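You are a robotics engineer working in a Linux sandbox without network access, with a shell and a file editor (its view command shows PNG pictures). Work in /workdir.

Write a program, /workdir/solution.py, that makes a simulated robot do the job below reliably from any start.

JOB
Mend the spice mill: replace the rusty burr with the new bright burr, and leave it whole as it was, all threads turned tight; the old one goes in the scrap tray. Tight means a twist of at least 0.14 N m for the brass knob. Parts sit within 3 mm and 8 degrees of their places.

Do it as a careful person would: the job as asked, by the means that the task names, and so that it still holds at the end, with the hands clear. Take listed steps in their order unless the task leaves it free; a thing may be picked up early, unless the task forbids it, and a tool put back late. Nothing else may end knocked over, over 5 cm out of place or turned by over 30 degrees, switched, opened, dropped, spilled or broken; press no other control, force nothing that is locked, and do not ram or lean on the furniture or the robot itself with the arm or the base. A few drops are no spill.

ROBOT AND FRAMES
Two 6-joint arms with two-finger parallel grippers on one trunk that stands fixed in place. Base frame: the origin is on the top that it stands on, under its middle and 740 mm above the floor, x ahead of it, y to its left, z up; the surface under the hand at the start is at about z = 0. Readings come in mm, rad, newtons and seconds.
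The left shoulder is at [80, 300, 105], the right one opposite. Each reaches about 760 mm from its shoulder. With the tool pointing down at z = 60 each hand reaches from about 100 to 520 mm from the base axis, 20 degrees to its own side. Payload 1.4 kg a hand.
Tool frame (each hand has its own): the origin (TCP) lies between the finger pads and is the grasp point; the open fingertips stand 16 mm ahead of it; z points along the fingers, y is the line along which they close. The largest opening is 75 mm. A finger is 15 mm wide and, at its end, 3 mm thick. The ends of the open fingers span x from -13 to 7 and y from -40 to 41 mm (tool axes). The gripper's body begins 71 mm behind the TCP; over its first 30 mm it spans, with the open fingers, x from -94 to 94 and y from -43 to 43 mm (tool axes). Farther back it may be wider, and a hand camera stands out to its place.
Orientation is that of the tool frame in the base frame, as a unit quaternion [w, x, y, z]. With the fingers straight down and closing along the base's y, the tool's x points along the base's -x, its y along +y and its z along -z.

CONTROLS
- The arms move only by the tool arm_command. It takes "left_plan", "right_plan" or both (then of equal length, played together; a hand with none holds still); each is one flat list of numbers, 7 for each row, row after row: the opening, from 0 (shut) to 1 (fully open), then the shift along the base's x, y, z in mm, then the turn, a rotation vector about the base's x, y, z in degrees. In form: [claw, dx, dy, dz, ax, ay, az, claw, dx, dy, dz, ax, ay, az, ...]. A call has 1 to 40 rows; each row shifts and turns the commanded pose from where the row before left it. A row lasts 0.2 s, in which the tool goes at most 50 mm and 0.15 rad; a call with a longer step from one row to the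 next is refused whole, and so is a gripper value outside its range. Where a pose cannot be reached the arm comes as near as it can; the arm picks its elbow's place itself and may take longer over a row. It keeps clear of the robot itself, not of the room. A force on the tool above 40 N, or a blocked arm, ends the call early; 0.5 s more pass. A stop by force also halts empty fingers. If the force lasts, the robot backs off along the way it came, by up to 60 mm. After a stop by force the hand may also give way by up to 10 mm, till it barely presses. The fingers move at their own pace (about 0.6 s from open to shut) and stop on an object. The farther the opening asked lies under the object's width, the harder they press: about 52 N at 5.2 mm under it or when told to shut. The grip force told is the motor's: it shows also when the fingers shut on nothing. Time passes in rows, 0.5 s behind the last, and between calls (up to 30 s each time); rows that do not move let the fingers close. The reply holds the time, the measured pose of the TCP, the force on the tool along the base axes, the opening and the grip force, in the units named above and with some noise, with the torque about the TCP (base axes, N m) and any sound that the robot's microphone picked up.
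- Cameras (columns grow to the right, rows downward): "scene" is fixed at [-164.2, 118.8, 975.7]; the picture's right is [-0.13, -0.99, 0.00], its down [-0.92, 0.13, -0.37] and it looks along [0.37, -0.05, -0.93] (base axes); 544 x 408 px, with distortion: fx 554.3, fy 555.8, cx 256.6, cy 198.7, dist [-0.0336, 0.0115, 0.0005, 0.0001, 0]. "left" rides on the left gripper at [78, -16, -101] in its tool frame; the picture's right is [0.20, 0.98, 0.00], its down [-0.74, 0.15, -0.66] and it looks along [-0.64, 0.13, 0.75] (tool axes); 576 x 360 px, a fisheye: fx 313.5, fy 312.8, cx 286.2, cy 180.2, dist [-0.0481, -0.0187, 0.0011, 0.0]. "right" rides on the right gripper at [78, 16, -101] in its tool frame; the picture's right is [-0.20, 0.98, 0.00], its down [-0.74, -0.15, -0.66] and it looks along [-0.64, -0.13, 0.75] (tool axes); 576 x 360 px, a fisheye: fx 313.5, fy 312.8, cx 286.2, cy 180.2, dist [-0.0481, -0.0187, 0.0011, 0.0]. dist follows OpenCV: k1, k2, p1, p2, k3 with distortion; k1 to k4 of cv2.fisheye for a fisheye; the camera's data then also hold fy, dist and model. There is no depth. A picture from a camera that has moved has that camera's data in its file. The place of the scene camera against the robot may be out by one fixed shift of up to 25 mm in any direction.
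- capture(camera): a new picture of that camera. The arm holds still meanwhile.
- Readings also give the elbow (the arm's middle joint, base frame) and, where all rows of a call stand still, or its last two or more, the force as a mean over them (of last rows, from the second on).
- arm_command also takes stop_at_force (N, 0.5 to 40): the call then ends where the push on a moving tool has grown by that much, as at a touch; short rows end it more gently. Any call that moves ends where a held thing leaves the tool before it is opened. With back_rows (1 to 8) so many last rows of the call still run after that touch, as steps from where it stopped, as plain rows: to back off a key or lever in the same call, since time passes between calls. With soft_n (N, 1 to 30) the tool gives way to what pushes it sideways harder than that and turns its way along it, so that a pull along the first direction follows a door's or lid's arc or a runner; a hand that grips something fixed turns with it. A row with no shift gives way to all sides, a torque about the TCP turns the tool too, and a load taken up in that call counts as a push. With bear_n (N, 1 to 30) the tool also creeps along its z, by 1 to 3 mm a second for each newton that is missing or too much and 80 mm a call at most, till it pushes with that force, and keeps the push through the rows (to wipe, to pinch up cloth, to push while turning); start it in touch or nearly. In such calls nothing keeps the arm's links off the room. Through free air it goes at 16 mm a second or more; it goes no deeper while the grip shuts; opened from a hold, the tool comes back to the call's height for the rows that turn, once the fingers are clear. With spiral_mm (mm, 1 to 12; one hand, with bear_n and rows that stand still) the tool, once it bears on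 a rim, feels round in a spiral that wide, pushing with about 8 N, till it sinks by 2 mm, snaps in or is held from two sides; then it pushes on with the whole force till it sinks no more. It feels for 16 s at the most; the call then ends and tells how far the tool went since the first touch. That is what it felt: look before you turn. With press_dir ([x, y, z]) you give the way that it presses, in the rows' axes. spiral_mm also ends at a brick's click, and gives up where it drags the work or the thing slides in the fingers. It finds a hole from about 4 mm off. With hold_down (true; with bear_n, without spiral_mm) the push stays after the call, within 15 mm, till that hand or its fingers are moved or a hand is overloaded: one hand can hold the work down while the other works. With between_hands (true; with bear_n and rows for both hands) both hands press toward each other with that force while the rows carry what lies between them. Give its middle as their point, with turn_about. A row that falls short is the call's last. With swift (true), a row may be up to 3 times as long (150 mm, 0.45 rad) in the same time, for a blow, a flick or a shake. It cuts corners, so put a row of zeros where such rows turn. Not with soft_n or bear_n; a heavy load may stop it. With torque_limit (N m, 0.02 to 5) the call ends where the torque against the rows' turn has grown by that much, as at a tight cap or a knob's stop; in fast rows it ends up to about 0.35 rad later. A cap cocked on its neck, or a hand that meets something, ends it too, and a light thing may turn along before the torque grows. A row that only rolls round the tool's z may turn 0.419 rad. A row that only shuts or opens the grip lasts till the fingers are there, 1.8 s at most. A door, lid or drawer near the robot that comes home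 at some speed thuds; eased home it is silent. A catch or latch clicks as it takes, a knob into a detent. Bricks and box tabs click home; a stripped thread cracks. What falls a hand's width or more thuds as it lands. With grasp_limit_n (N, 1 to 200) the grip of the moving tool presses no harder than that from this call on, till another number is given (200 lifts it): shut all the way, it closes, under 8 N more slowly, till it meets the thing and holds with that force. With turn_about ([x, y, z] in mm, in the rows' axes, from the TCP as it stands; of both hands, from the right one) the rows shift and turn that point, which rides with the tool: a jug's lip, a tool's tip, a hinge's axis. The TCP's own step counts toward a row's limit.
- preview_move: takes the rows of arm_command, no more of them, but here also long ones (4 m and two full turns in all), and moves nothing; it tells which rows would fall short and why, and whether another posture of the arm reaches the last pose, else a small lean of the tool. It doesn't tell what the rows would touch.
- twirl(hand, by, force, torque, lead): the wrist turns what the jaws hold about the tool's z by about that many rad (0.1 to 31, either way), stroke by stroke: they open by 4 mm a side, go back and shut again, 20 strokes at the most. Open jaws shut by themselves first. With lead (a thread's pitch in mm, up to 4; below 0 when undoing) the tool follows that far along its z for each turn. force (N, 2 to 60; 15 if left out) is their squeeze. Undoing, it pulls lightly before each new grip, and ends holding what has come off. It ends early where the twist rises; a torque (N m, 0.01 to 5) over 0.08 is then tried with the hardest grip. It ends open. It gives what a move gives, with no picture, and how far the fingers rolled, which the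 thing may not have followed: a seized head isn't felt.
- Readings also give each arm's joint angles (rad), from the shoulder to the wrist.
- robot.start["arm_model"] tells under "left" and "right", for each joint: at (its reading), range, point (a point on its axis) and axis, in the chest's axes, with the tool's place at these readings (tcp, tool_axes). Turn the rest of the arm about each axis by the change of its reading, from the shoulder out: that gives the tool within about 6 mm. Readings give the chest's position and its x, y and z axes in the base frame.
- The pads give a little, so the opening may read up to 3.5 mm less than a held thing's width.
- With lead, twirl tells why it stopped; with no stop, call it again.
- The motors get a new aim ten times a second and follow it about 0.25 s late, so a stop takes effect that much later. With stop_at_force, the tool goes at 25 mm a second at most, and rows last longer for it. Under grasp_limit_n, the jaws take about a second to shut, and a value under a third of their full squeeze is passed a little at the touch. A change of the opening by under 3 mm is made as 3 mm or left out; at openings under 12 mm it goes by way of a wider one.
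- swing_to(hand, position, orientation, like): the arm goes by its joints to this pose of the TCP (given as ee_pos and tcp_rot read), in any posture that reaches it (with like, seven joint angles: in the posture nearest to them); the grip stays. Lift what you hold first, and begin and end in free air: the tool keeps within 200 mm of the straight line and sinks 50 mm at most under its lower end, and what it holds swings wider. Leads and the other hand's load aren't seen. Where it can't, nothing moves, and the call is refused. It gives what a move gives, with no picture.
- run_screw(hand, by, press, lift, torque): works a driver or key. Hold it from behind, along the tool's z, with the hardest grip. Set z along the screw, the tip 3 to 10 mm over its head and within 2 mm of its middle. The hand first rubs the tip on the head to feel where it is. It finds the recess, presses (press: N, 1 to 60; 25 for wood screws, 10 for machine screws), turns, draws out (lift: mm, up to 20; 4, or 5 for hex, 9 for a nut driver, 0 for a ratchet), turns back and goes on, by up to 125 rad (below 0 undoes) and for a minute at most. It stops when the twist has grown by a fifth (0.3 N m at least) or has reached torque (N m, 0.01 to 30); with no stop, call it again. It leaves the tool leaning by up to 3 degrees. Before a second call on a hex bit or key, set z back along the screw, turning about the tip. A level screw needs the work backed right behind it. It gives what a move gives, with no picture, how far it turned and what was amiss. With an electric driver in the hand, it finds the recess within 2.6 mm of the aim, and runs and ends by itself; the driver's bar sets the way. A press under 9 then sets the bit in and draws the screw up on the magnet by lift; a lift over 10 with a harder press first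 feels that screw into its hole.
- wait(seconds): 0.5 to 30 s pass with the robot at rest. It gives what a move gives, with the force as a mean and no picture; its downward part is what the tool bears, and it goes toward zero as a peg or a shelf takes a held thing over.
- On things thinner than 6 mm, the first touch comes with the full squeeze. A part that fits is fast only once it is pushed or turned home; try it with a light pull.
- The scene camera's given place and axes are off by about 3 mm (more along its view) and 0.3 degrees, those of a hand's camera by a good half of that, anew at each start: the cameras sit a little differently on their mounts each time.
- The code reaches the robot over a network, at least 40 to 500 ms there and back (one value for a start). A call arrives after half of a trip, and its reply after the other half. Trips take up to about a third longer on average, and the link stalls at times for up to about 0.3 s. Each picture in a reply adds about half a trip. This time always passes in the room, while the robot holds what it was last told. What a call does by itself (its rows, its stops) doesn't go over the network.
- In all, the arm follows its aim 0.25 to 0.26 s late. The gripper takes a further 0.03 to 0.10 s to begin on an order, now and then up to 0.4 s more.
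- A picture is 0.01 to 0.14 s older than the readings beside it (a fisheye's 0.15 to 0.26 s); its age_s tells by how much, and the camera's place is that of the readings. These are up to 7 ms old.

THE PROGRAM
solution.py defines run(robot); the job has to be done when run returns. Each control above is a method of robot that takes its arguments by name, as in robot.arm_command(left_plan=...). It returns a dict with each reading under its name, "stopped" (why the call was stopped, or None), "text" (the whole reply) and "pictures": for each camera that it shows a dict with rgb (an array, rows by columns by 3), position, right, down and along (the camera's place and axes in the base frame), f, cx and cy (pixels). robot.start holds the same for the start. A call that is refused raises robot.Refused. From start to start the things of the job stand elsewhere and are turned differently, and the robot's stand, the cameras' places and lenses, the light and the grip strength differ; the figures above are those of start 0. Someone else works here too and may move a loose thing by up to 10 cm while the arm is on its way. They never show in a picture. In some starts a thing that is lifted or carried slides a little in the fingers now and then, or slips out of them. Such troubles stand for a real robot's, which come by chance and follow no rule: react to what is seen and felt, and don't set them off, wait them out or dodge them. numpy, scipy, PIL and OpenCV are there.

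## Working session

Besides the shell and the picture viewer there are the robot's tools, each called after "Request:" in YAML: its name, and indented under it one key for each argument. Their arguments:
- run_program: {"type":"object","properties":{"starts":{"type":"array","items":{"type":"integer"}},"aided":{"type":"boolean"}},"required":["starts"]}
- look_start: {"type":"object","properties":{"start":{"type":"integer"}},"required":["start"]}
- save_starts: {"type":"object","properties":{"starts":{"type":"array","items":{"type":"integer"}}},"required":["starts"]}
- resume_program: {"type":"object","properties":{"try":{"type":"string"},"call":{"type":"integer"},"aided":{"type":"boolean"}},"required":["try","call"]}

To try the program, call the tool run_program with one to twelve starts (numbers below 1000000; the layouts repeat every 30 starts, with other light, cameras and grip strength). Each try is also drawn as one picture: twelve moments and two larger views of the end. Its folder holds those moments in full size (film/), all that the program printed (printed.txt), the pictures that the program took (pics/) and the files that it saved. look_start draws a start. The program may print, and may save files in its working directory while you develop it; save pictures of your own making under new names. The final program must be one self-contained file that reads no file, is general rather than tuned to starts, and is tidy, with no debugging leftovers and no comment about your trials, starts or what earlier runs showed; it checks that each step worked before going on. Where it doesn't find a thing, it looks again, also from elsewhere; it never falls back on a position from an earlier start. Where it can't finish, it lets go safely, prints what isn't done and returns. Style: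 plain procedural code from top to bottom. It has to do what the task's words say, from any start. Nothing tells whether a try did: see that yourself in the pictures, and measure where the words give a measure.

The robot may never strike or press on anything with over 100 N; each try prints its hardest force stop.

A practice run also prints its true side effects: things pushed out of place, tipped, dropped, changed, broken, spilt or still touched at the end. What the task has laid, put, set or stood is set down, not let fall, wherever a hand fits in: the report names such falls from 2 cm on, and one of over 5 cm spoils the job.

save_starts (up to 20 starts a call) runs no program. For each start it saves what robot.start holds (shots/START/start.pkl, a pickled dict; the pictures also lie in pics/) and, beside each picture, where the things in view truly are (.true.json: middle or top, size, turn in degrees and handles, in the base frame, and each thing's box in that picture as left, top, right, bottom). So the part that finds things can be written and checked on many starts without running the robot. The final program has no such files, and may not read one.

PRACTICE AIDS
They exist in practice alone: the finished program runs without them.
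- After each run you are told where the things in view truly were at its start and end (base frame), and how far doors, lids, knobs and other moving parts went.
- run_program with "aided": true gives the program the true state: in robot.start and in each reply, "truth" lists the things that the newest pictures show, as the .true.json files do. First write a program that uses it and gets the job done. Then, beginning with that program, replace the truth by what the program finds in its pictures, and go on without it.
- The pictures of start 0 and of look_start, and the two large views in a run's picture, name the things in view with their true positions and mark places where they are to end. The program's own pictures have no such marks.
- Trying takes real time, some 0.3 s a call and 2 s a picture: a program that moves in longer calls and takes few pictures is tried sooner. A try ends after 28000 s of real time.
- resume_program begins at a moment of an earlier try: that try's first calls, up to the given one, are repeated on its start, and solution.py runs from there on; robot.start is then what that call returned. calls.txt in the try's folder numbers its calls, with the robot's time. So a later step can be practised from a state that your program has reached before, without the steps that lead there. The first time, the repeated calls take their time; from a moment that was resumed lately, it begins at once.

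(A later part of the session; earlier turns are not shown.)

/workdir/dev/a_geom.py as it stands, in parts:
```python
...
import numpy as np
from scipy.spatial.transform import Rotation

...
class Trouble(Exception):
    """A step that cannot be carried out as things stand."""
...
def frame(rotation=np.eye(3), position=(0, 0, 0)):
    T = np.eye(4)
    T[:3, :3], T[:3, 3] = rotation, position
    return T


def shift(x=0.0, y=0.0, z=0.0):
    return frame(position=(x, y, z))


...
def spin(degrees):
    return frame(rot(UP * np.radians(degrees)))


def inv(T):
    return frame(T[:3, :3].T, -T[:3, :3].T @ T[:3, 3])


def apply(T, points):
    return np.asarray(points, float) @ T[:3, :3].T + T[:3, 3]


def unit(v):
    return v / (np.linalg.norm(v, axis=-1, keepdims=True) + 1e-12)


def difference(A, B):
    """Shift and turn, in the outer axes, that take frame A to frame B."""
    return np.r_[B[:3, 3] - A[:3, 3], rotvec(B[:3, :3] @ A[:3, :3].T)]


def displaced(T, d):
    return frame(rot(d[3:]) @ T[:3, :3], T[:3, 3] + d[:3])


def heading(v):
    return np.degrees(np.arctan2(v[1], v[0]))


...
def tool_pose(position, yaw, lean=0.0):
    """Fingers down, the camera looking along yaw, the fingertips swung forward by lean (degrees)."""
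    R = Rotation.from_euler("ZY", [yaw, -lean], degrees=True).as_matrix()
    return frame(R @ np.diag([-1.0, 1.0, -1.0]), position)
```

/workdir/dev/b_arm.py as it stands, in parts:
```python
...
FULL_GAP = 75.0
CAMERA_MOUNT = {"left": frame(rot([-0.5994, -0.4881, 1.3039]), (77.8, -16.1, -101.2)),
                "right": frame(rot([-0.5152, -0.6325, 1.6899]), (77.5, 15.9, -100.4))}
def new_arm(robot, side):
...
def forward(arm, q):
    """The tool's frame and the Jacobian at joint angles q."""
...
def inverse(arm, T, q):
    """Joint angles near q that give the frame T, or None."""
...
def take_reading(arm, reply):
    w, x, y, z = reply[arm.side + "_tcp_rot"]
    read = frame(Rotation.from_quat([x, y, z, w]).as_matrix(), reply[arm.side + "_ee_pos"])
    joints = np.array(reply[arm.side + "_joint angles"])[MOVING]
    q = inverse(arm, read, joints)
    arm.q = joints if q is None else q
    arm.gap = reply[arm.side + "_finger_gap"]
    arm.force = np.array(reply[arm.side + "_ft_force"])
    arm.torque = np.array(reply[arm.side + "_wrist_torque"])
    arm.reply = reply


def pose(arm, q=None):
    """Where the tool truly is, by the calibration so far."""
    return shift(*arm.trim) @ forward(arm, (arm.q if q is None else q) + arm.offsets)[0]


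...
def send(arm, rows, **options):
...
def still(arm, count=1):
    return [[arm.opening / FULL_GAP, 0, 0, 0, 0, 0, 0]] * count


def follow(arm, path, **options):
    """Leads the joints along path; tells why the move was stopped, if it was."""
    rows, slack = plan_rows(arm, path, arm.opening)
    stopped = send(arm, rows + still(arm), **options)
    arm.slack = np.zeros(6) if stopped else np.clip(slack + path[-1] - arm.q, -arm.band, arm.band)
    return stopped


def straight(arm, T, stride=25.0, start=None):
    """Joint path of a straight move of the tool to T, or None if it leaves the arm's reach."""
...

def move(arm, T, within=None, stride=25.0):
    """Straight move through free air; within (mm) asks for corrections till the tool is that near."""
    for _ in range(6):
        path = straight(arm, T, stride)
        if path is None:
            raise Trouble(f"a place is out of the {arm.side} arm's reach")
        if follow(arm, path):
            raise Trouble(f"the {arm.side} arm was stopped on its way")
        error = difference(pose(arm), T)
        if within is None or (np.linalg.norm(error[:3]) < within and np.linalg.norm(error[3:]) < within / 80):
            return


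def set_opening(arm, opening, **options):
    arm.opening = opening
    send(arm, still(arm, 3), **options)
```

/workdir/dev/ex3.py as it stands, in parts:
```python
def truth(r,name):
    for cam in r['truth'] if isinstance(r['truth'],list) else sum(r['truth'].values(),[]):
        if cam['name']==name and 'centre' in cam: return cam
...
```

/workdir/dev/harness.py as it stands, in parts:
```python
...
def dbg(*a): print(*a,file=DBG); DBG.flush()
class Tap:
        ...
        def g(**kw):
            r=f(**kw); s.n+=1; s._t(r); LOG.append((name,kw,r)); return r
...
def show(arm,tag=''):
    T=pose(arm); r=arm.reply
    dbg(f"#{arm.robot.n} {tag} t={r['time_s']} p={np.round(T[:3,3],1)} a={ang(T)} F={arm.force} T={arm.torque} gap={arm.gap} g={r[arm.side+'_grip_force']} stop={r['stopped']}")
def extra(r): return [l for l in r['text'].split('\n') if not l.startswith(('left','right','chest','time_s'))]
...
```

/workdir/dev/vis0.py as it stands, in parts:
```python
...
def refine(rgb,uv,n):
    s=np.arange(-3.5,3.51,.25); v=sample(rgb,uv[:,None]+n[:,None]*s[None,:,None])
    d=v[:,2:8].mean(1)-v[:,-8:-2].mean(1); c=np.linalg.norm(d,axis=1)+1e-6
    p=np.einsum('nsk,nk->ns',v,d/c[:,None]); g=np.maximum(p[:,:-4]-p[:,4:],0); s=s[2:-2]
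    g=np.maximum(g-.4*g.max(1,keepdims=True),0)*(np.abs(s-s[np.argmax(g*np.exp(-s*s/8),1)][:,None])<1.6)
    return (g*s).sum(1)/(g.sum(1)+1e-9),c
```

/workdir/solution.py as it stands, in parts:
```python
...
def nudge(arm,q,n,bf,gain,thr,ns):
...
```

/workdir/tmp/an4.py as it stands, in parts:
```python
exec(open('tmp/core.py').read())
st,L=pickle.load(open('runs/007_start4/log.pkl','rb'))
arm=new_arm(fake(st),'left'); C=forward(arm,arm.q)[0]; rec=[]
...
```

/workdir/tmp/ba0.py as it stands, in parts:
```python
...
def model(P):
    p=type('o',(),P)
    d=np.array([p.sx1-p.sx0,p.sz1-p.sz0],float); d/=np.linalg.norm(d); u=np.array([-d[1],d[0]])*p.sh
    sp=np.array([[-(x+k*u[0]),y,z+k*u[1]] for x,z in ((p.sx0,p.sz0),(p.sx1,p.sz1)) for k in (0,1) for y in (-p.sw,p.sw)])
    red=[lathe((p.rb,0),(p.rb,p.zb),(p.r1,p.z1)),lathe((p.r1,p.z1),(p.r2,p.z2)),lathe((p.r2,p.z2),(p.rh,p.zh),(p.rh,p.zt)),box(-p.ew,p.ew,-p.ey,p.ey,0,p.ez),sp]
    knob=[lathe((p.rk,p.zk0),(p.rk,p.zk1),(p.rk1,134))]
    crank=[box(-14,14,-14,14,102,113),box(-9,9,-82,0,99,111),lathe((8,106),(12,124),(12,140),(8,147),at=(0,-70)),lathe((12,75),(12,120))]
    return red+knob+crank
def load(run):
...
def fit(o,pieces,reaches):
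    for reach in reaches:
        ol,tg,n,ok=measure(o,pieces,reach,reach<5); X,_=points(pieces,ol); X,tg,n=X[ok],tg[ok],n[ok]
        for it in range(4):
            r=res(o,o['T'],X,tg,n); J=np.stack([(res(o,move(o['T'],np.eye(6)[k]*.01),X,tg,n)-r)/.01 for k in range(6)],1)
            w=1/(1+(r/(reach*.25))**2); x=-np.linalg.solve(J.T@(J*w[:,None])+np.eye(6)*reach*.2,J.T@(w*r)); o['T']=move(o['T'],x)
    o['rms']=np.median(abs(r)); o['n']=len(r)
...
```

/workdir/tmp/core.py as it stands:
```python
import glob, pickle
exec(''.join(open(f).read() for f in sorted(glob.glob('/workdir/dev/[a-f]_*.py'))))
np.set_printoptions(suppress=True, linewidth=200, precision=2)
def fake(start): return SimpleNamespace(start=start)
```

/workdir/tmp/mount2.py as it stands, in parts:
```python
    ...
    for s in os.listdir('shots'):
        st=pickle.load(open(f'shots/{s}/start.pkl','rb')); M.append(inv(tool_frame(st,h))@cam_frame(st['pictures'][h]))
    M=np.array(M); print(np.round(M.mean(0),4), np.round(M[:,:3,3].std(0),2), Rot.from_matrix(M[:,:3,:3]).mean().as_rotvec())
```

View /workdir/tmp/m.png

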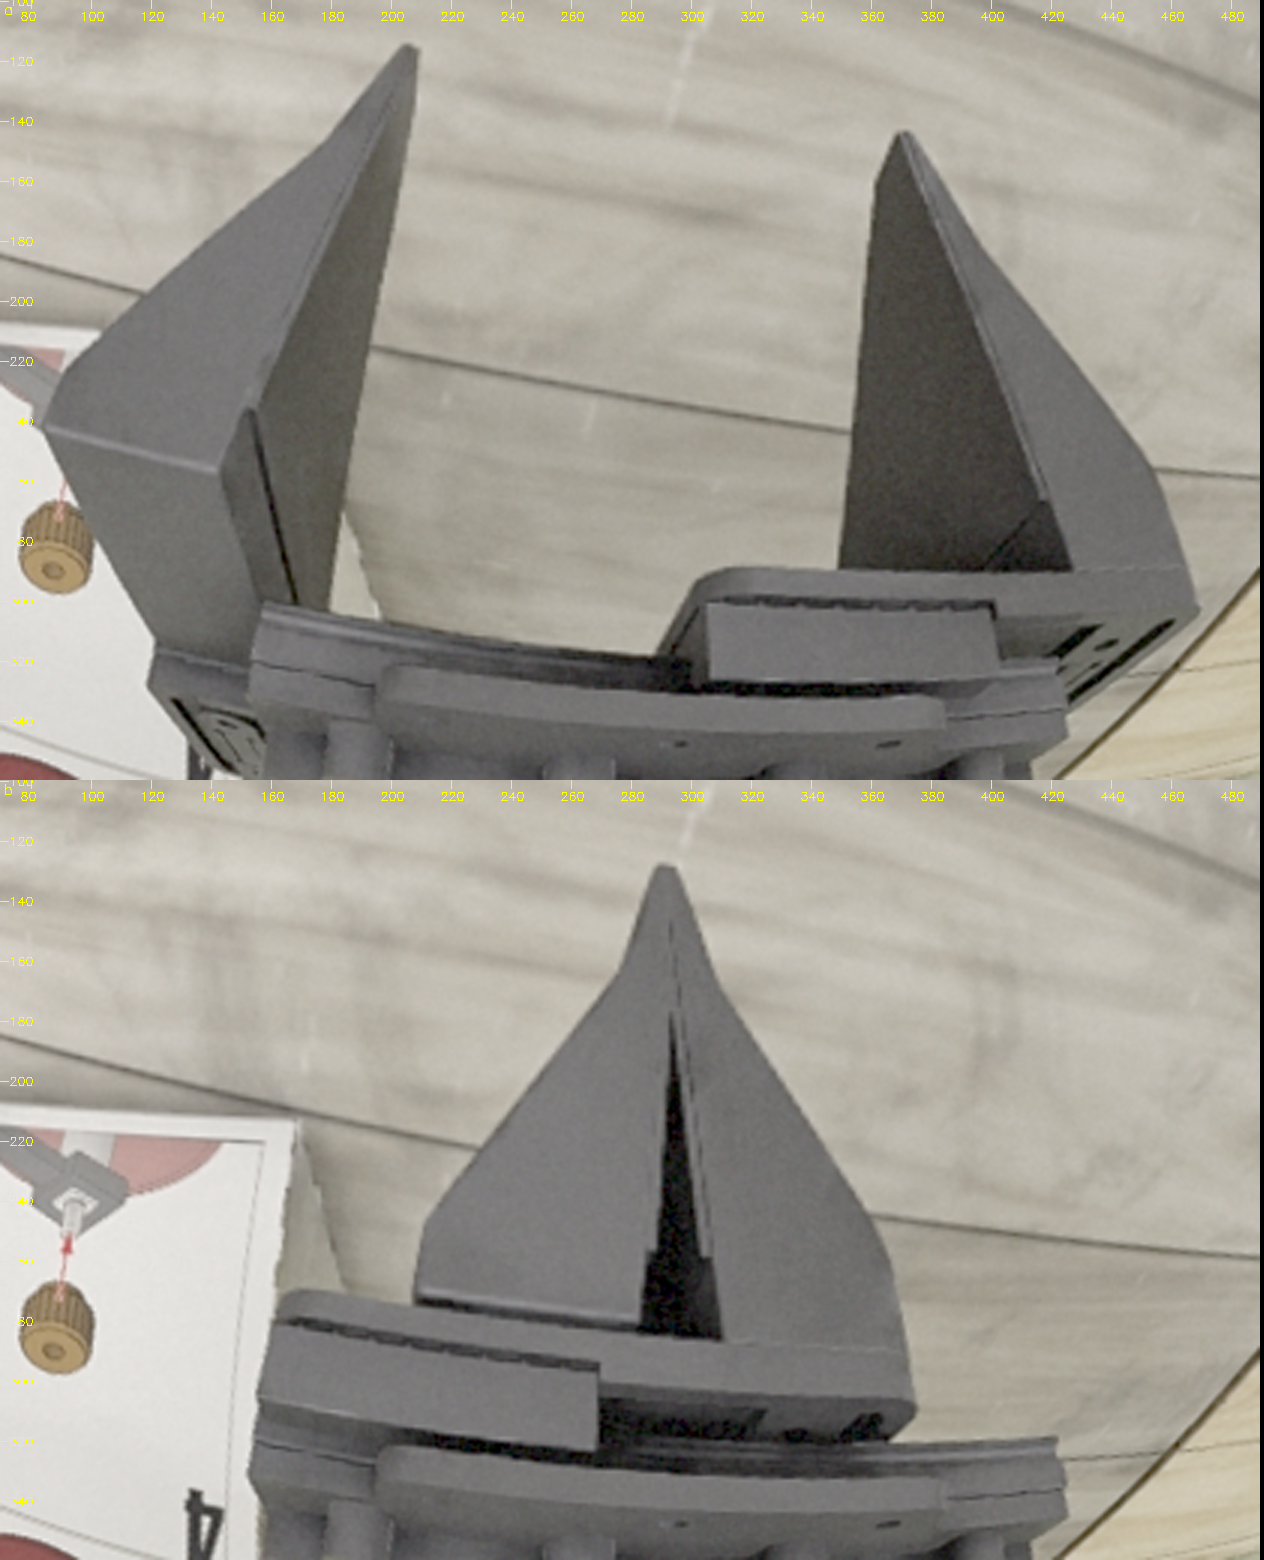

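```bash
cd /workdir && sed -i 's/^from scipy.spatial.transform import Rotation/from scipy.spatial import ConvexHull\nfrom scipy.spatial.transform import Rotation/' dev/a_geom.py && cat > dev/c_shapes.py <<'E'
# ---------------------------------------------------------------- shapes, as unions of convex solids

def solid(points):
    points = np.asarray(points, float)
    return SimpleNamespace(corners=points, planes=np.unique(ConvexHull(points).equations.round(5), axis=0))


def turned(*profile, at=(0, 0)):
    """A solid of revolution from (radius, height) pairs."""
    a = np.arange(36) * np.pi / 18
    return solid(np.vstack([np.c_[at[0] + r * np.cos(a), at[1] + r * np.sin(a), np.full(36, z)]
                            for r, z in profile]))


def block(xs, ys, zs):
    return solid([(x, y, z) for x in xs for y in ys for z in zs])


def placed(shape, T):
    out = []
    for piece in shape:
        normals = piece.planes[:, :3] @ T[:3, :3].T
        out.append(SimpleNamespace(corners=apply(T, piece.corners),
                                   planes=np.c_[normals, piece.planes[:, 3] - normals @ T[:3, 3]]))
    return out


E
cat > dev/d_vision.py <<'E'
# ---------------------------------------------------------------- pictures

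def project(view, points):
    """Pixels of points that are given in the camera's axes."""
    lens, k = view.lens, view.lens["dist"]
    x, y, z = points[..., 0], points[..., 1], points[..., 2]
    if lens["model"] == "fisheye":
        r = np.hypot(x, y) + 1e-9
        t = np.arctan2(r, z)
        s = t * (1 + k[0] * t ** 2 + k[1] * t ** 4 + k[2] * t ** 6 + k[3] * t ** 8) / r
        u, v = x * s, y * s
    else:
        x, y = x / z, y / z
        r2 = x * x + y * y
        s = 1 + k[0] * r2 + k[1] * r2 ** 2 + k[4] * r2 ** 3
        u = x * s + 2 * k[2] * x * y + k[3] * (r2 + 2 * x * x)
        v = y * s + 2 * k[3] * x * y + k[2] * (r2 + 2 * y * y)
    return np.stack([lens["f"] * u + lens["cx"], lens["fy"] * v + lens["cy"]], -1)


def pixels(view, points):
    return project(view, apply(inv(view.camera), points))


def sight_lines(view, uv):
    """Unit directions, in the base axes, of the lines of sight through pixels."""
    lens = view.lens
    K = np.array([[lens["f"], 0, lens["cx"]], [0, lens["fy"], lens["cy"]], [0, 0, 1]])
    undistort = cv2.fisheye.undistortPoints if lens["model"] == "fisheye" else cv2.undistortPoints
    flat = undistort(np.asarray(uv, float).reshape(-1, 1, 2), K, np.array(lens["dist"], float)).reshape(-1, 2)
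    return unit(np.c_[flat, np.ones(len(flat))]) @ view.camera[:3, :3].T


def at_height(view, uv, z):
    lines, eye = sight_lines(view, uv), view.camera[:3, 3]
    return eye + lines * ((z - eye[2]) / np.minimum(lines[:, 2:], -1e-3))


def lookup(image, uv):
    uv = np.asarray(uv, np.float32)
    flat = uv.reshape(-1, uv.shape[-2], 2)
    out = np.concatenate([cv2.remap(image, flat[k:k + 30000], None, cv2.INTER_LINEAR, borderMode=cv2.BORDER_REPLICATE)
                          for k in range(0, len(flat), 30000)])
    return out.reshape(uv.shape[:-1] + image.shape[2:])


def in_picture(view, uv, margin=4):
    height, width = view.rgb.shape[:2]
    inside = (uv[..., 0] > margin) & (uv[..., 0] < width - margin) & (uv[..., 1] > margin) & (uv[..., 1] < height - margin)
    if view.lens["model"] == "fisheye":
        inside &= np.hypot(uv[..., 0] - view.lens["cx"], uv[..., 1] - view.lens["cy"]) < 290
    return inside


def entry(piece, eye, points, grow):
    """How far along the way from eye to each point the grown piece begins (inf where it is missed)."""
    start = piece.planes[:, :3] @ eye + piece.planes[:, 3] - grow
    slope = (points - eye) @ piece.planes[:, :3].T
    with np.errstate(divide="ignore", invalid="ignore"):
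        t = -start / slope
    enter, leave = np.where(slope < 0, t, 0).max(1), np.where(slope >= 0, t, np.inf).min(1)
    return np.where(enter < leave, enter, np.inf)


def outline(view, shape, T, others=(), spacing=2.0):
    """Visible points of the contours of a shape at T: in its own axes, as pixels, with outward normals."""
    to_camera, eye = inv(view.camera) @ T, apply(inv(T), view.camera[:3, 3])
    points, along, owner = [], [], []
    for k, piece in enumerate(shape):
        seen = apply(to_camera, piece.corners)
        flat = view.lens["f"] * seen[:, :2] / np.maximum(seen[:, 2:], 5)
        ring = cv2.convexHull(flat.astype(np.float32), returnPoints=False).ravel()
        ring = np.r_[ring, ring[0]]
        run = np.r_[0, np.cumsum(np.linalg.norm(np.diff(project(view, seen[ring]), axis=0), axis=1) + 1e-6)]
        marks = np.arange(min(spacing, run[-1]) / 2, run[-1], spacing)
        edge = np.searchsorted(run, marks) - 1
        way = np.diff(piece.corners[ring], axis=0)[edge]
        points.append(piece.corners[ring[edge]] + way * ((marks - run[edge]) / np.diff(run)[edge])[:, None])
        along.append(unit(way))
        owner.append(np.full(len(marks), k))
    points, along, owner = np.vstack(points), np.vstack(along), np.concatenate(owner)
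    uv = project(view, apply(to_camera, points))
    shown, outer = in_picture(view, uv) & (apply(to_camera, points)[:, 2] > 10), np.ones(len(points), bool)
    for k, piece in enumerate(shape):
        depth = np.where(owner == k, np.inf, entry(piece, eye, points, 0.4))
        shown &= depth > 1
        outer &= np.isinf(depth)
    for piece in others:
        shown &= entry(piece, view.camera[:3, 3], apply(T, points), 1.0) > 1
    tangent = unit(project(view, apply(to_camera, points + 0.1 * along)) - uv)
    return SimpleNamespace(points=points[shown], uv=uv[shown], normals=np.c_[tangent[:, 1], -tangent[:, 0]][shown],
                           outer=outer[shown], owner=owner[shown], total=len(points))


def cue_edges(cue, uv, normals, reach):
    """For each contour point: where, along its normal, the cue drops most, and by how much."""
    s = np.arange(-reach - 3, reach + 3.1, 0.5)
    total = np.cumsum(lookup(cue, uv[:, None] + normals[:, None] * s[:, None]), axis=1)
    drop, s = (2 * total[:, 6:-6] - total[:, :-12] - total[:, 12:]) / 6, s[6:-6] + 0.25
    best = np.argmax(drop * np.exp(-(s / reach) ** 2 / 4), axis=1)
    return s[best], drop[np.arange(len(best)), best]


def colour_edges(rgb, uv, normals):
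    """For each contour point: the nearby step in colour, to a fraction of a pixel, and its size."""
    s = np.arange(-3.5, 3.6, 0.25)
    line = lookup(rgb, uv[:, None] + normals[:, None] * s[:, None])
    step = line[:, 2:8].mean(1) - line[:, -8:-2].mean(1)
    level, s = np.einsum("nsk,nk->ns", line, unit(step)), s[2:-2]
    slope = np.maximum(level[:, :-4] - level[:, 4:], 0)
    peak = s[np.argmax(slope * np.exp(-s * s / 8), axis=1)]
    slope = np.maximum(slope - 0.4 * slope.max(1, keepdims=True), 0) * (np.abs(s - peak[:, None]) < 1.6)
    return (slope * s).sum(1) / (slope.sum(1) + 1e-9), np.linalg.norm(step, axis=1)


def edge_gradient(view, T, points, normals):
    """How each contour point moves along its normal as the shape at T shifts and turns."""
    to_camera, world = inv(view.camera), apply(T, points)
    uv = project(view, apply(to_camera, world))
    slope = np.stack([((project(view, apply(to_camera, world + 0.01 * e)) - uv) * normals).sum(1) * 100
                      for e in np.eye(3)], 1)
    return uv, np.c_[slope, np.cross(world - T[:3, 3], slope)]


E
cat > tmp/fing.py <<'E'
exec(open('tmp/core.py').read())
import os
V0=np.array([[3,0,16],[3,2,16],[-4,0,16],[5,6,-3],[-12,.3,-3],[7,21,-45],[7,22,-55],[-35,2,-55],[7,2,-55]],float)
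def fingers(V,gap):
    a=np.array([V[0],V[1],V[2],V[2]+[0,2,0],V[3],V[3]*[1,0,1]+[0,.4,0],V[4],V[4]+[0,4,0]])
    b=np.array([a[4],a[5],a[6],a[7],V[5],V[6],V[7],V[8],V[7]+[0,12,0]])
    return [(p+[0,gap/2,0])*[1,s,1] for s in (1,-1) for p in (a,b)]
views=[]
def add(pic,h,gap,key):
    v=SimpleNamespace(lens=pic,rgb=pic['rgb'].astype(np.float32),camera=CAMERA_MOUNT[h],gap=gap,key=key)
    v.dark=np.clip((85-v.rgb.max(2))/25,0,1); views.append(v)
st,L=pickle.load(open('runs/007_start4/log.pkl','rb')); last=None
for name,kw,r in L[:45]:
    if name=='capture': h=kw['camera']; add(r['pictures'][h],h,last[h+'_finger_gap'],(4,h))
    else: last=r
for s in os.listdir('shots'):
    st=pickle.load(open(f'shots/{s}/start.pkl','rb'))
    for h in ('left','right'): add(st['pictures'][h],h,st[h+'_finger_gap'],(int(s),h))
keys=sorted({v.key for v in views}); off={k:np.zeros(3) for k in keys}; V=V0.copy()
body=[block((-90,22),(-70,70),(-90,-52))]
for it,reach in enumerate([14,12,10,8,6,5,4,3,3,2,2,2,2,2]):
    n=27+3*len(keys); H=np.eye(n)*.05; H[27:,27:]=np.eye(n-27)*.4; g=np.zeros(n); g[27:]=.4*np.concatenate([off[k] for k in keys]); g[:27]=.05*(V-V0).ravel(); R=[]
    for v in views:
        P=fingers(V,v.gap); T=shift(*off[v.key]); o=outline(v,[solid(p) for p in P],T,body,3)
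        k=o.outer; uv,nn,pts,own=o.uv[k],o.normals[k],o.points[k],o.owner[k]
        s,d=cue_edges(v.dark,uv,nn,reach)
        if reach<5: s=s+colour_edges(v.rgb,uv+nn*s[:,None],nn)[0]
        _,G=edge_gradient(v,T,pts,nn); J=np.zeros((len(s),n)); i=27+3*keys.index(v.key); J[:,i:i+3]=G[:,:3]
        W=[]
        for m,p in enumerate(P):
            sel=np.nonzero(own==m)[0]; A=p[:,None]; B=p[None]; D=B-A; 
            t=np.clip(((pts[sel,None,None]-A)*D).sum(-1)/((D*D).sum(-1)+1e-9),0,1); dist=np.linalg.norm(A+D*t[...,None]-pts[sel,None,None],axis=-1).reshape(len(sel),len(p)**2).argmin(1)
            a,b=dist//len(p),dist%len(p); W.append((sel,a,b,t[np.arange(len(sel)),a,b]))
        for j in range(27):
            P2=fingers(V+np.eye(27)[j].reshape(9,3),v.gap)
            for m,(sel,a,b,t) in enumerate(W):
                dd=P2[m]-P[m]; J[sel,j]=((dd[a]*(1-t[:,None])+dd[b]*t[:,None])*G[sel,:3]).sum(1)
        w=(d>.5)/(1+(s/(reach*.3))**2)*(1 if v.key[0]==4 else .3); H+=J.T@(J*w[:,None]); g-=J.T@(w*s); R.append(np.median(abs(s)))
    x=-np.linalg.solve(H,g); V+=x[:27].reshape(9,3)
    for i,k in enumerate(keys): off[k]+=x[27+3*i:30+3*i]
print(V,np.median(R),np.max(R))
for h in ('left','right'):
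    O=np.array([off[k] for k in keys if k[1]==h]); print(h,O.mean(0),O.std(0),off[(4,h)])
ims=[]
for v in (views[7],views[9]):
    o=outline(v,[solid(p) for p in fingers(V,v.gap)],shift(*off[v.key]),body,3); im=cv2.resize((255*(v.rgb[100:320,70:490,::-1]/255)**.6).astype(np.uint8),None,fx=2,fy=2)
    for p in o.uv[o.outer]: cv2.circle(im,tuple(((p-[70,100]+.5)*2).astype(int)),1,(0,255,0),-1)
    ims.append(im)
cv2.imwrite('tmp/m.png',np.hstack(ims))
E
time python3 tmp/fing.py
```

```text
[[  5.82   0.11  15.61]
 [  6.42   2.75  15.71]
 [ -4.59   0.11  15.55]
 [  6.73   7.46 -12.07]
 [-17.76   0.13   1.13]
 [  7.25  20.69 -45.23]
 [  7.    22.   -55.  ]
 [-52.02   2.08 -41.14]
 [  7.     2.   -55.  ]] 0.1385416486769569 2.272493321839444
left [ 0.08 -0.33 -0.38] [1.41 1.15 1.5 ] [-0.52  1.37  4.27]
right [-0.13 -0.16  0.4 ] [1.39 0.73 1.72] [-1.86  0.25  4.47]
real	0m14.625s
user	0m19.484s
sys	0m0.810s
```

View /workdir/tmp/m.png

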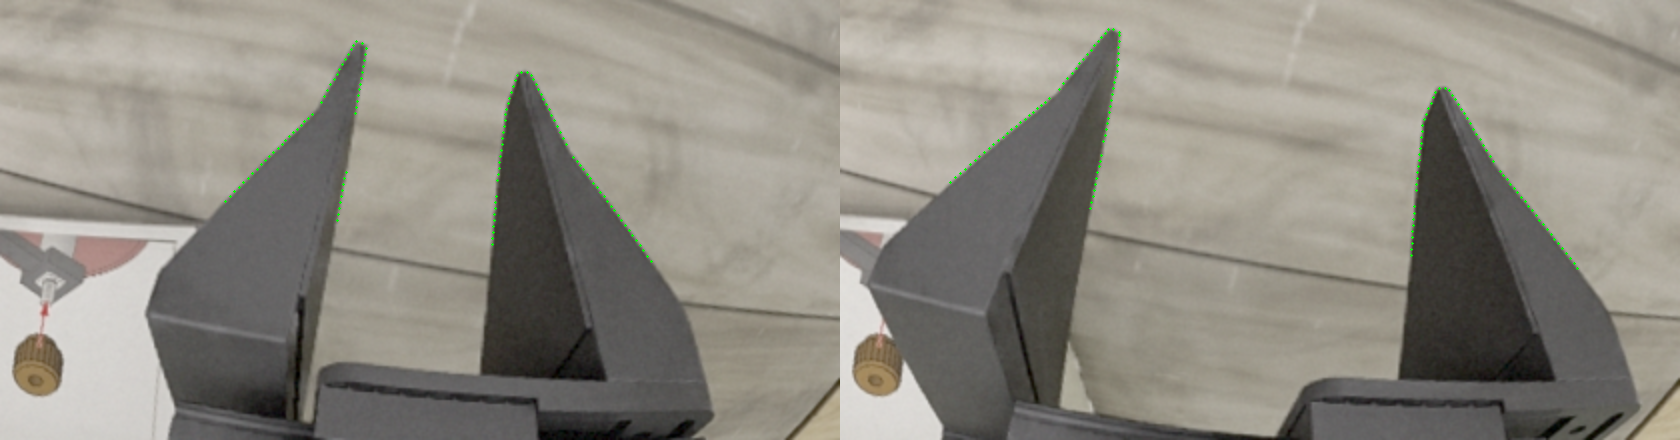

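```bash
cd /workdir && cat >> tmp/fing.py <<'E'
ss=sorted({k[0] for k in keys}); A=np.array([np.r_[CAMERA_MOUNT['left'][:3,:3].T@off[(s,'left')],CAMERA_MOUNT['right'][:3,:3].T@off[(s,'right')]] for s in ss])
print(np.corrcoef(A.T)); print(A.std(0)); print(A[:,2]); print(A[:,5])
E
python3 tmp/fing.py | tail -12
cat > tmp/ba1.py <<'E'
import sys; sys.path.insert(0,'tmp')
from ba0 import *
D=sum([load(f'runs/006_start{s}') for s in (4,20,16)],[])
P,Ts=pickle.load(open('tmp/ba0.pkl','rb')); pieces=model(P)
for g in range(6):
    out=[]
    for k in (.94,.97,1,1.03,1.06):
        c=0
        for o,T in zip(D[g*12:g*12+12],Ts[g*12:]):
            o['pic']=dict(o['pic'],f=313.5*k,fy=312.8*k); o['T']=T.copy(); o['T'][2,3]*=k; fit(o,pieces,[6,4,3,2,2]); c+=o['rms']
        out.append(c/12)
    print(g,np.round(out,3))
E
python3 tmp/ba1.py
```

```text
right [-0.13 -0.16  0.4 ] [1.39 0.73 1.72] [-1.86  0.25  4.47]
[[ 1.    0.1   0.24  0.07 -0.11 -0.07]
 [ 0.1   1.    0.04 -0.11 -0.01 -0.33]
 [ 0.24  0.04  1.    0.07 -0.25 -0.  ]
 [ 0.07 -0.11  0.07  1.   -0.22  0.33]
 [-0.11 -0.01 -0.25 -0.22  1.   -0.17]
 [-0.07 -0.33 -0.    0.33 -0.17  1.  ]]
[1.06 1.19 1.73 0.75 0.96 1.99]
[-1.46 -1.52 -0.35  0.93  3.74 -4.65  1.29 -0.91 -2.23  0.67  2.27 -1.5  -1.25  0.09 -1.22 -0.64 -0.43 -0.92 -0.36 -1.55 -0.1  -4.55  0.04 -2.81  1.93  0.56  2.89 -0.67 -1.63  2.32 -1.4   1.47 -0.62
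  0.46  0.19 -0.88 -1.07 -1.61  0.5 ]
[ 0.13  2.12  1.03  0.52  4.54 -0.94 -1.07 -1.23 -0.14 -2.13  1.67  0.33  1.85 -0.55  1.92 -1.23  4.07 -0.04  0.11 -0.54  2.15  2.57  3.39 -0.35 -1.72 -2.55  2.78  0.42  6.07 -1.46 -0.02 -0.43 -2.94
  0.23 -2.31 -1.02 -0.23  1.53 -0.52]
0 [0.221 0.18  0.163 0.178 0.22 ]
1 [0.213 0.182 0.16  0.197 0.224]
2 [0.242 0.206 0.168 0.196 0.257]
3 [0.212 0.189 0.172 0.189 0.237]
4 [0.247 0.203 0.176 0.201 0.235]
5 [0.244 0.186 0.156 0.186 0.247]
```

```bash
cd /workdir && cat >> dev/c_shapes.py <<'E'
def gripper(gap):
    """Both fingers, then the body, in the tool's axes."""
    tip = np.array([[5.8, 0.1, 15.6], [6.4, 2.7, 15.7], [-4.6, 0.1, 15.6], [-4.6, 2.1, 15.6]])
    knee = np.array([[6.7, 7.5, -12.1], [6.7, 0.4, -12.1], [-17.8, 0.1, 1.1], [-17.8, 4.1, 1.1]])
    root = np.array([[7.3, 20.7, -45.2], [7, 22, -55], [7, 2, -55], [-52, 2.1, -41.1], [-52, 14, -41.1]])
    fingers = [solid((np.vstack(part) + (0, gap / 2, 0)) * (1, side, 1))
               for side in (1, -1) for part in ((tip, knee), (knee, root))]
    return fingers + [block((-90, 10), (-62, 62), (-100, -52))]


# The mill's frame lies on its axis, level with the rim; its spout points along -x.
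RIM = 78.0
MILL = placed([turned((46, 0), (46, 4.3), (28, 12)), turned((28, 12), (27.5, 42.5)),
               turned((27.5, 42.5), (52, 74.7), (52, 78)), block((-12, 12), (-64, 64), (0, 4.2)),
               solid([(x, y, z) for x, z in ((-25, 24.4), (-57.4, 11.2), (-28.8, 33.5), (-61.1, 20.3))
                      for y in (-12.2, 12.2)])], shift(z=-RIM))
# The loose parts' frames lie on their axes, at their feet.
KNOB = [turned((14.9, 6.2), (14.9, 17), (13.5, 20)), turned((10, 0), (10, 6.2))]
CRANK = [block((-14, 14), (-14, 14), (0, 9)), block((14, 80), (-9, 9), (0, 6)),
         turned((7, 6), (12, 24), (12, 36), (8, 41), at=(70, 0))]
BURR = [turned((18, 0), (18, 6), (11.5, 26)), turned((11.5, 26), (11.5, 62)), block((-7, 7), (-7, 7), (62, 72))]
BURR_SEAT, CRANK_SEAT, KNOB_SEAT = 42.0, 104.0, 114.0


E
cat >> dev/d_vision.py <<'E'
def ramp(x, low, high):
    return np.clip((x - low) / (high - low), 0, 1).astype(np.float32)


def new_view(picture, camera, hidden):
    """A picture with its colours judged against the table's, which fills most of it."""
    view = SimpleNamespace(lens=picture, rgb=picture["rgb"].astype(np.float32), camera=camera, hidden=hidden)
    height, width = view.rgb.shape[:2]
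    grid = np.stack(np.meshgrid(np.arange(width), np.arange(height)), -1)
    cover = np.zeros((height, width), np.uint8)
    for piece in hidden:
        corners = piece.corners
        dense = np.vstack([corners[:, None] + (corners - corners[:, None]) * t for t in (0, 0.25, 0.5)])
        cv2.fillConvexPoly(cover, cv2.convexHull(pixels(view, dense.reshape(-1, 3)).astype(np.int32)), 1)
    view.free = (cv2.dilate(cover, np.ones((7, 7))) == 0) & in_picture(view, grid, 0)
    spots = grid[::6, ::6][view.free[::6, ::6]]
    ground = at_height(view, spots, 0)
    near = np.hypot(ground[:, 0] - 150, ground[:, 1] / 2) < 250
    spots = spots[near] if near.sum() > 200 else spots
    logs = np.log(cv2.GaussianBlur(view.rgb, (0, 0), 0.7) + 8)
    channels = np.dstack([logs.mean(2), logs[..., 0] - logs[..., 1], logs[..., 1] - logs[..., 2]])
    light, red, yellow = np.moveaxis(channels - np.median(channels[spots[:, 1], spots[:, 0]], axis=0), 2, 0)
    view.light, view.red, view.yellow = light, red, yellow
    view.cues = {"red": ramp(red, 0.15, 0.45) * ramp(yellow, 0.45, 0.2),
                 "brass": ramp(yellow, 0.3, 0.6),
                 "black": ramp(light, -0.6, -1.0) * ramp(red, 0.35, 0.15) * ramp(yellow, 0.45, 0.25)}
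    return view


def fit(view, parts, T, spread, reaches, others=()):
    """Moves the frame T of parts, (shape, cue) pairs, till their contours lie on the picture's edges.

    spread is how far T may be out (mm, degrees); reaches (pixels) are the searches, from wide to fine.
    """
    first, prior = T, np.diag(1 / np.r_[spread[:3], np.radians(spread[3:])] ** 2)
    for reach in reaches:
        points, normals, targets, weights = [], [], [], []
        for k, (shape, cue) in enumerate(parts):
            around = [piece for j, part in enumerate(parts) if j != k for piece in placed(part[0], T)]
            line = outline(view, shape, T, [*view.hidden, *others, *around], 2.0 if reach < 6 else 4.0)
            if len(line.uv) == 0:
                continue
            if cue is None or reach < 3:
                offset, contrast = colour_edges(view.rgb, line.uv, line.normals)
                weight = ramp(contrast, 4, 25)
            else:
                offset, drop = cue_edges(view.cues[cue], line.uv, line.normals, reach)
                weight = ramp(drop, 0.2, 0.5) * line.outer
            points.append(line.points)
            normals.append(line.normals)
            targets.append(line.uv + line.normals * offset[:, None])
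            weights.append(weight)
        if not points:
            return SimpleNamespace(T=first, information=prior, count=0, support=0.0)
        points, normals, targets, weights = (np.concatenate(x) for x in (points, normals, targets, weights))
        noise = max(0.5, reach / 4)
        for _ in range(4):
            uv, J = edge_gradient(view, T, points, normals)
            miss = ((targets - uv) * normals).sum(1)
            w = weights / (1 + (miss / noise) ** 2) / (2 * noise) ** 2
            information = J.T @ (J * w[:, None]) + prior
            T = displaced(T, np.linalg.solve(information, J.T @ (w * miss) - prior @ difference(first, T)))
    return SimpleNamespace(T=T, information=information, count=len(miss),
                           support=float(np.mean((np.abs(miss) < 1.5 * noise) & (weights > 0.2))))


def slide(view, parts, T, span, others=(), stride=2):
    """Shifts T across the line of sight, by up to span pixels, to where the parts' contours suit their cues best."""
    steps = np.arange(-span, span + 1, stride)
    shifts = np.stack(np.meshgrid(steps, steps), -1).reshape(-1, 1, 2)
    score = np.zeros(len(shifts))
    for shape, cue in parts:
        line = outline(view, shape, T, others, 5.0)
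        uv, out = line.uv[line.outer], line.normals[line.outer] * 3
        if len(uv):
            image = cv2.blur(view.cues[cue] * view.free, (3, 3))
            score += (lookup(image, uv - out + shifts) - lookup(image, uv + out + shifts)).sum(1)
    eye = view.camera[:3, 3]
    line = sight_lines(view, pixels(view, T[:3, 3]) + shifts[np.argmax(score)])[0]
    return frame(T[:3, :3], eye + line * np.linalg.norm(T[:3, 3] - eye))


E
cat > dev/e_calib.py <<'E'
# ---------------------------------------------------------------- looking, and learning where the hands truly are

def look(arm):
    picture = arm.robot.capture(camera=arm.side)["pictures"][arm.side]
    axes = Rotation.from_matrix(np.array([picture["right"], picture["down"], picture["along"]]).T).as_matrix()
    q = inverse(arm, frame(axes, picture["position"]) @ inv(CAMERA_MOUNT[arm.side]), arm.q)
    if q is not None:
        arm.q = q
    view = new_view(picture, pose(arm) @ arm.mount, placed(gripper(arm.gap), pose(arm)))
    view.arm, view.q, view.tool = arm, arm.q, pose(arm)
    return view


def renew(view):
    """Brings a picture's place up to date with the calibration."""
    tool = pose(view.arm, view.q)
    view.hidden = placed(view.hidden, tool @ inv(view.tool))
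    view.tool, view.camera = tool, tool @ view.arm.mount


def calibrate_mount(view):
    """Finds how the camera sits on its mount from the outline of the open fingers."""
    bare = SimpleNamespace(**{**vars(view), "hidden": view.hidden[4:], "camera": view.camera})
    found = fit(bare, [(gripper(view.arm.gap)[:4], "black")], view.tool, (2.5, 2.5, 2.5, 0.1, 0.1, 0.1), (14, 10, 7, 4, 2, 2))
    if found.support < 0.5:
        return False
    view.arm.mount = inv(found.T) @ view.camera
    renew(view)
    return True


def on_mill(job, z, yaw=0.0):
    """A frame on the mill's axis at height z."""
    return shift(*job.mill[:2, 3], z) @ spin(yaw)


def sight_mill(job, view, others=(), knob_on=False, span=16):
    """Fits the mill into a picture and improves the calibration by it; tells whether it was seen well."""
    parts = [(MILL, "red")] + [(placed(KNOB[:1], shift(z=KNOB_SEAT - RIM)), "brass")] * knob_on
    T = slide(view, parts, job.mill, span)
    moved = T @ inv(job.mill)
    found = fit(view, parts, T, (15, 15, 15, 3, 3, 5), (span * 0.6, 8, 6, 4, 2, 2), placed(others, moved))
    if found.support < 0.55 or found.count < 90:
        return False
    noise = 4 * np.linalg.inv(found.information) + np.diag(np.r_[[0.8] * 3, np.radians([0.3, 0.3, 0.6])] ** 2)
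    job.sightings.append((view.arm, view.q, inv(view.tool) @ found.T, np.linalg.inv(np.linalg.cholesky(noise))))
    arms = list(job.arms.values())

    def misfit(x):
        mill = shift(x[0], x[1], RIM) @ spin(x[2])
        offsets = {arm.side: np.radians(x[3 + 6 * k:9 + 6 * k]) for k, arm in enumerate(arms)}
        return np.concatenate([x[3:] / 1.5] + [weight @ difference(mill, forward(arm, q + offsets[arm.side])[0] @ seen)
                                               for arm, q, seen, weight in job.sightings])

    x = least_squares(misfit, np.r_[job.mill[:2, 3], heading(job.mill[:3, 0]),
                                    np.degrees(np.concatenate([arm.offsets for arm in arms]))], method="lm"
                      if len(job.sightings) else "trf").x
    job.mill = shift(x[0], x[1], RIM) @ spin(x[2])
    for k, arm in enumerate(arms):
        arm.offsets = np.radians(x[3 + 6 * k:9 + 6 * k])
    top, view.arm.trim = (0, 0, 115 - RIM), np.zeros(3)
    view.arm.trim = apply(job.mill, top) - apply(pose(view.arm, view.q) @ job.sightings[-1][2], top)
    renew(view)
    return True


E
sed -i 's/^from scipy.spatial import ConvexHull/from scipy.optimize import least_squares\nfrom scipy.spatial import ConvexHull/' dev/a_geom.py
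python3 - <<'E'
s=open('/workdir/dev/b_arm.py').read()
a=s.index('def move(arm'); b=s.index('def set_opening')
s=s[:a]+'''def nudge(arm, q):
    """A small, slow correction toward the joint angles q."""
    wanted = np.abs(q - arm.q) > 0.002
    slack = np.where(wanted, np.sign(q - arm.q) * arm.band * 0.95, arm.slack * 0.6)
    goal = arm.q + wanted * (q - arm.q) * 0.9
    step = difference(forward(arm, arm.q + arm.slack)[0], forward(arm, goal + slack)[0])
    send(arm, [[arm.opening / FULL_GAP, *step[:3] * part, *np.degrees(step[3:]) * part]
               for part in (0.44, 0.31, 0.19, 0.06)] + still(arm))
    arm.slack = np.clip(slack + goal - arm.q, -arm.band, arm.band)


def move(arm, T, within=None, stride=25.0):
    """Straight move through free air; within (mm) asks for corrections till the tool is that near."""
    for attempt in range(8):
        error = difference(pose(arm), T)
        size = max(np.linalg.norm(error[:3]), 80 * np.linalg.norm(error[3:]))
        if (attempt and within is None) or (within and size < within + 0.1 * attempt):
            return
        path = straight(arm, T, stride)
        if path is None:
            raise Trouble(f"a place is out of the {arm.side} arm's reach")
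        if size < 8:
            nudge(arm, path[-1])
        elif follow(arm, path):
            raise Trouble(f"the {arm.side} arm was stopped on its way")


'''+s[b:]
open('/workdir/dev/b_arm.py','w').write(s)
E
cat >> dev/harness.py <<'E'
def overlay(view,items,name,sc=2):
    im=cv2.resize((255*(view.rgb[:,:,::-1]/255)**.7).astype(np.uint8),None,fx=sc,fy=sc,interpolation=cv2.INTER_CUBIC)
    for shape,T in items:
        for p in outline(view,shape,T,view.hidden,3).uv: cv2.circle(im,tuple(((p+.5)*sc).astype(int)),1,(0,255,0),-1)
    cv2.imwrite(name,im)
def aided_job(robot):
    m=robot.truth['brass knob']['centre']
    return SimpleNamespace(robot=robot,arms={s:new_arm(robot,s) for s in ('left','right')},mill=shift(m[0],m[1],RIM),sightings=[])
def facing(arm,p): return heading(np.array(p)[:2]-arm.points[0][:2])
def back(job,yaw,d,z,lean): return tool_pose(apply(on_mill(job,z,yaw),(-d,0,0)),yaw,lean)
E
cat > dev/ex6.py <<'E'
def main(robot):
    job=aided_job(robot); arm=job.arms['left']; az=facing(arm,job.mill[:3,3])
    move(arm,tool_pose((280,240,180),az/2,15)); v=look(arm); dbg(calibrate_mount(v),arm.mount[:3,3]-CAMERA_MOUNT['left'][:3,3])
    for dy,d,z,l in ((0,90,180,15),(30,50,180,10),(-30,50,180,10),(0,25,165,2)):
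        move(arm,back(job,az+dy,d,z,l)); v=look(arm); ok=sight_mill(job,v,placed(CRANK,on_mill(job,104,-90)),True,30)
        dbg(ok,job.mill[:3,3],heading(job.mill[:3,0]),np.degrees(arm.offsets),arm.trim)
    set_opening(arm,44)
    move(arm,back(job,az,0,153,0),1); v=look(arm); ok=sight_mill(job,v,placed(CRANK,on_mill(job,104,-90)),True); dbg(ok,arm.trim); show(arm)
    move(arm,back(job,az,0,133,0),1); v=look(arm); ok=sight_mill(job,v,placed(CRANK,on_mill(job,104,-90)),True); dbg(ok,arm.trim); show(arm)
    overlay(v,[(MILL,job.mill),(KNOB,on_mill(job,114)),(CRANK,on_mill(job,104,-90))],'o1.png')
    move(arm,back(job,az,0,133,0),1); show(arm)
    for i in range(4):
        r=robot.twirl(hand='left',by=-12.,force=25,lead=-1.25); take_reading(arm,r); show(arm,'twirl'); dbg(extra(r)); look(arm); dbg(robot.truth['brass knob'],robot.truth['mill crank'])
        if r['left_grip_force']>5: break
    robot.capture(camera='scene')
E
cat > mk.sh <<'E'
#!/bin/sh
cat dev/[a-f]_*.py dev/harness.py "$1" > solution.py
E
chmod +x mk.sh; ./mk.sh dev/ex6.py
```

```text
(no output)
```

Request:
run_program:
  starts: [4]
  aided: true

```text
start 4: the program ran to its end; ended at 127 s after 26 calls; force stops 0; side effects: sm crank is still touched; sm knob is still touched; picture: runs/009_start4/film.png
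truly, at the start (base frame, mm): bright burr middle [207.0, 135.0, 36.0], turned -97.0 degrees; mill crank middle [235.0, -5.0, 123.0], turned -90.0 degrees; brass knob middle [235.0, 30.0, 124.0], turned -90.0 degrees; rusty burr middle [235.0, 30.0, 78.0], turned -90.0 degrees; scrap tray top [185.0, -91.0, 4.0], turned -140.0 degrees; mill leaflet middle [562.0, 23.0, 133.0], turned -78.0 degrees; scrap tray middle [185.0, -91.0, 13.0], turned -140.0 degrees
truly, at the end (base frame, mm): bright burr middle [207.0, 135.0, 36.0], turned -97.0 degrees; mill crank middle [221.0, -2.0, 123.0], turned -112.0 degrees; brass knob middle [235.0, 30.0, 125.0], turned 5.0 degrees; rusty burr middle [235.0, 30.0, 78.0], turned -112.0 degrees; scrap tray top [185.0, -91.0, 4.0], turned -140.0 degrees; scrap tray middle [185.0, -91.0, 13.0], turned -140.0 degrees; mill leaflet middle [562.0, 23.0, 133.0], turned -78.0 degrees
```

```bash
cd /workdir && cat runs/009_start4/dbg.txt | cut -c1-420
```

```text
True [ 0.69 -1.48 -4.17]
True [231.3   24.38  78.  ] -1.6262706233298734 [ 0.    0.31  0.31  0.29 -1.41  0.34] [ 0.07  0.01 -0.01]
True [230.08  26.05  78.  ] -1.4227381536313863 [ 0.    0.04  0.58  0.27 -1.36  0.34] [ 0.74 -0.43 -0.08]
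True [230.42  27.76  78.  ] -1.0027381391129753 [-0.   -0.06  0.67  0.41 -1.21  0.89] [-0.46 -0.7  -0.36]
True [230.2   27.34  78.  ] -1.1840553504395865 [-0.   -0.09  0.72  0.31 -1.27  0.72] [ 0.43  0.01 -0.07]
True [ 0.09 -0.42 -0.19]
#15  t=19.0 p=[229.   26.9 152.4] a=[-56.9  -0.1   0. ] F=[ 2.1 -3.6  1.8] T=[ 0.03  0.01 -0.08] gap=44.0 g=0.1 stop=None
True [-0.52 -0.58 -0.41]
#19  t=23.6 p=[229.2  27.7 132.4] a=[-56.7  -0.    0.1] F=[ 2.8 -5.7  1.6] T=[0.05 0.04 0.1 ] gap=44.0 g=0.0 stop=None
#21  t=27.3 p=[230.8  27.  133.9] a=[-56.9   0.2  -0. ] F=[ 0.7 -1.1  1.3] T=[ 0.03  0.   -0.06] gap=44.0 g=0.1 stop=None
#22 twirl t=94.7 p=[231.3  28.9 110. ] a=[67.5  0.9  1.3] F=[ 0.3 -0.1 -0.1] T=[0.01 0.01 0.02] gap=74.5 g=0.1 stop=None
['fingers rolled: -1.92', 'strokes: 4']
{'name': 'brass knob', 'centre': [235.0, 30.0, 125.0], 'size': [30.0, 30.0, 20.0], 'yaw': 5.0, 'tilt': 0, 'foot_top_z': [115.0, 135.0]} {'name': 'mill crank', 'centre': [221.0, -3.0, 123.0], 'size': [96.0, 28.0, 41.0], 'yaw': -112.0, 'tilt': 5, 'foot_top_z': [99.0, 147.0]}
#24 twirl t=126.5 p=[231.1  28.8 107.8] a=[67.5  1.   2.5] F=[ 2.  -3.9  0.5] T=[ 0.14  0.01 -0.06] gap=28.0 g=22.3 stop=the arm has no room for the strokes
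['fingers rolled: -0.052', 'strokes: 3', 'stopped: the arm has no room for the strokes']
{'name': 'brass knob', 'centre': [235.0, 30.0, 125.0], 'size': [30.0, 30.0, 20.0], 'yaw': 5.0, 'tilt': 0, 'foot_top_z': [115.0, 135.0]} {'name': 'mill crank', 'centre': [221.0, -2.0, 123.0], 'size': [96.0, 28.0, 41.0], 'yaw': -112.0, 'tilt': 4, 'foot_top_z': [98.0, 147.0]}
```

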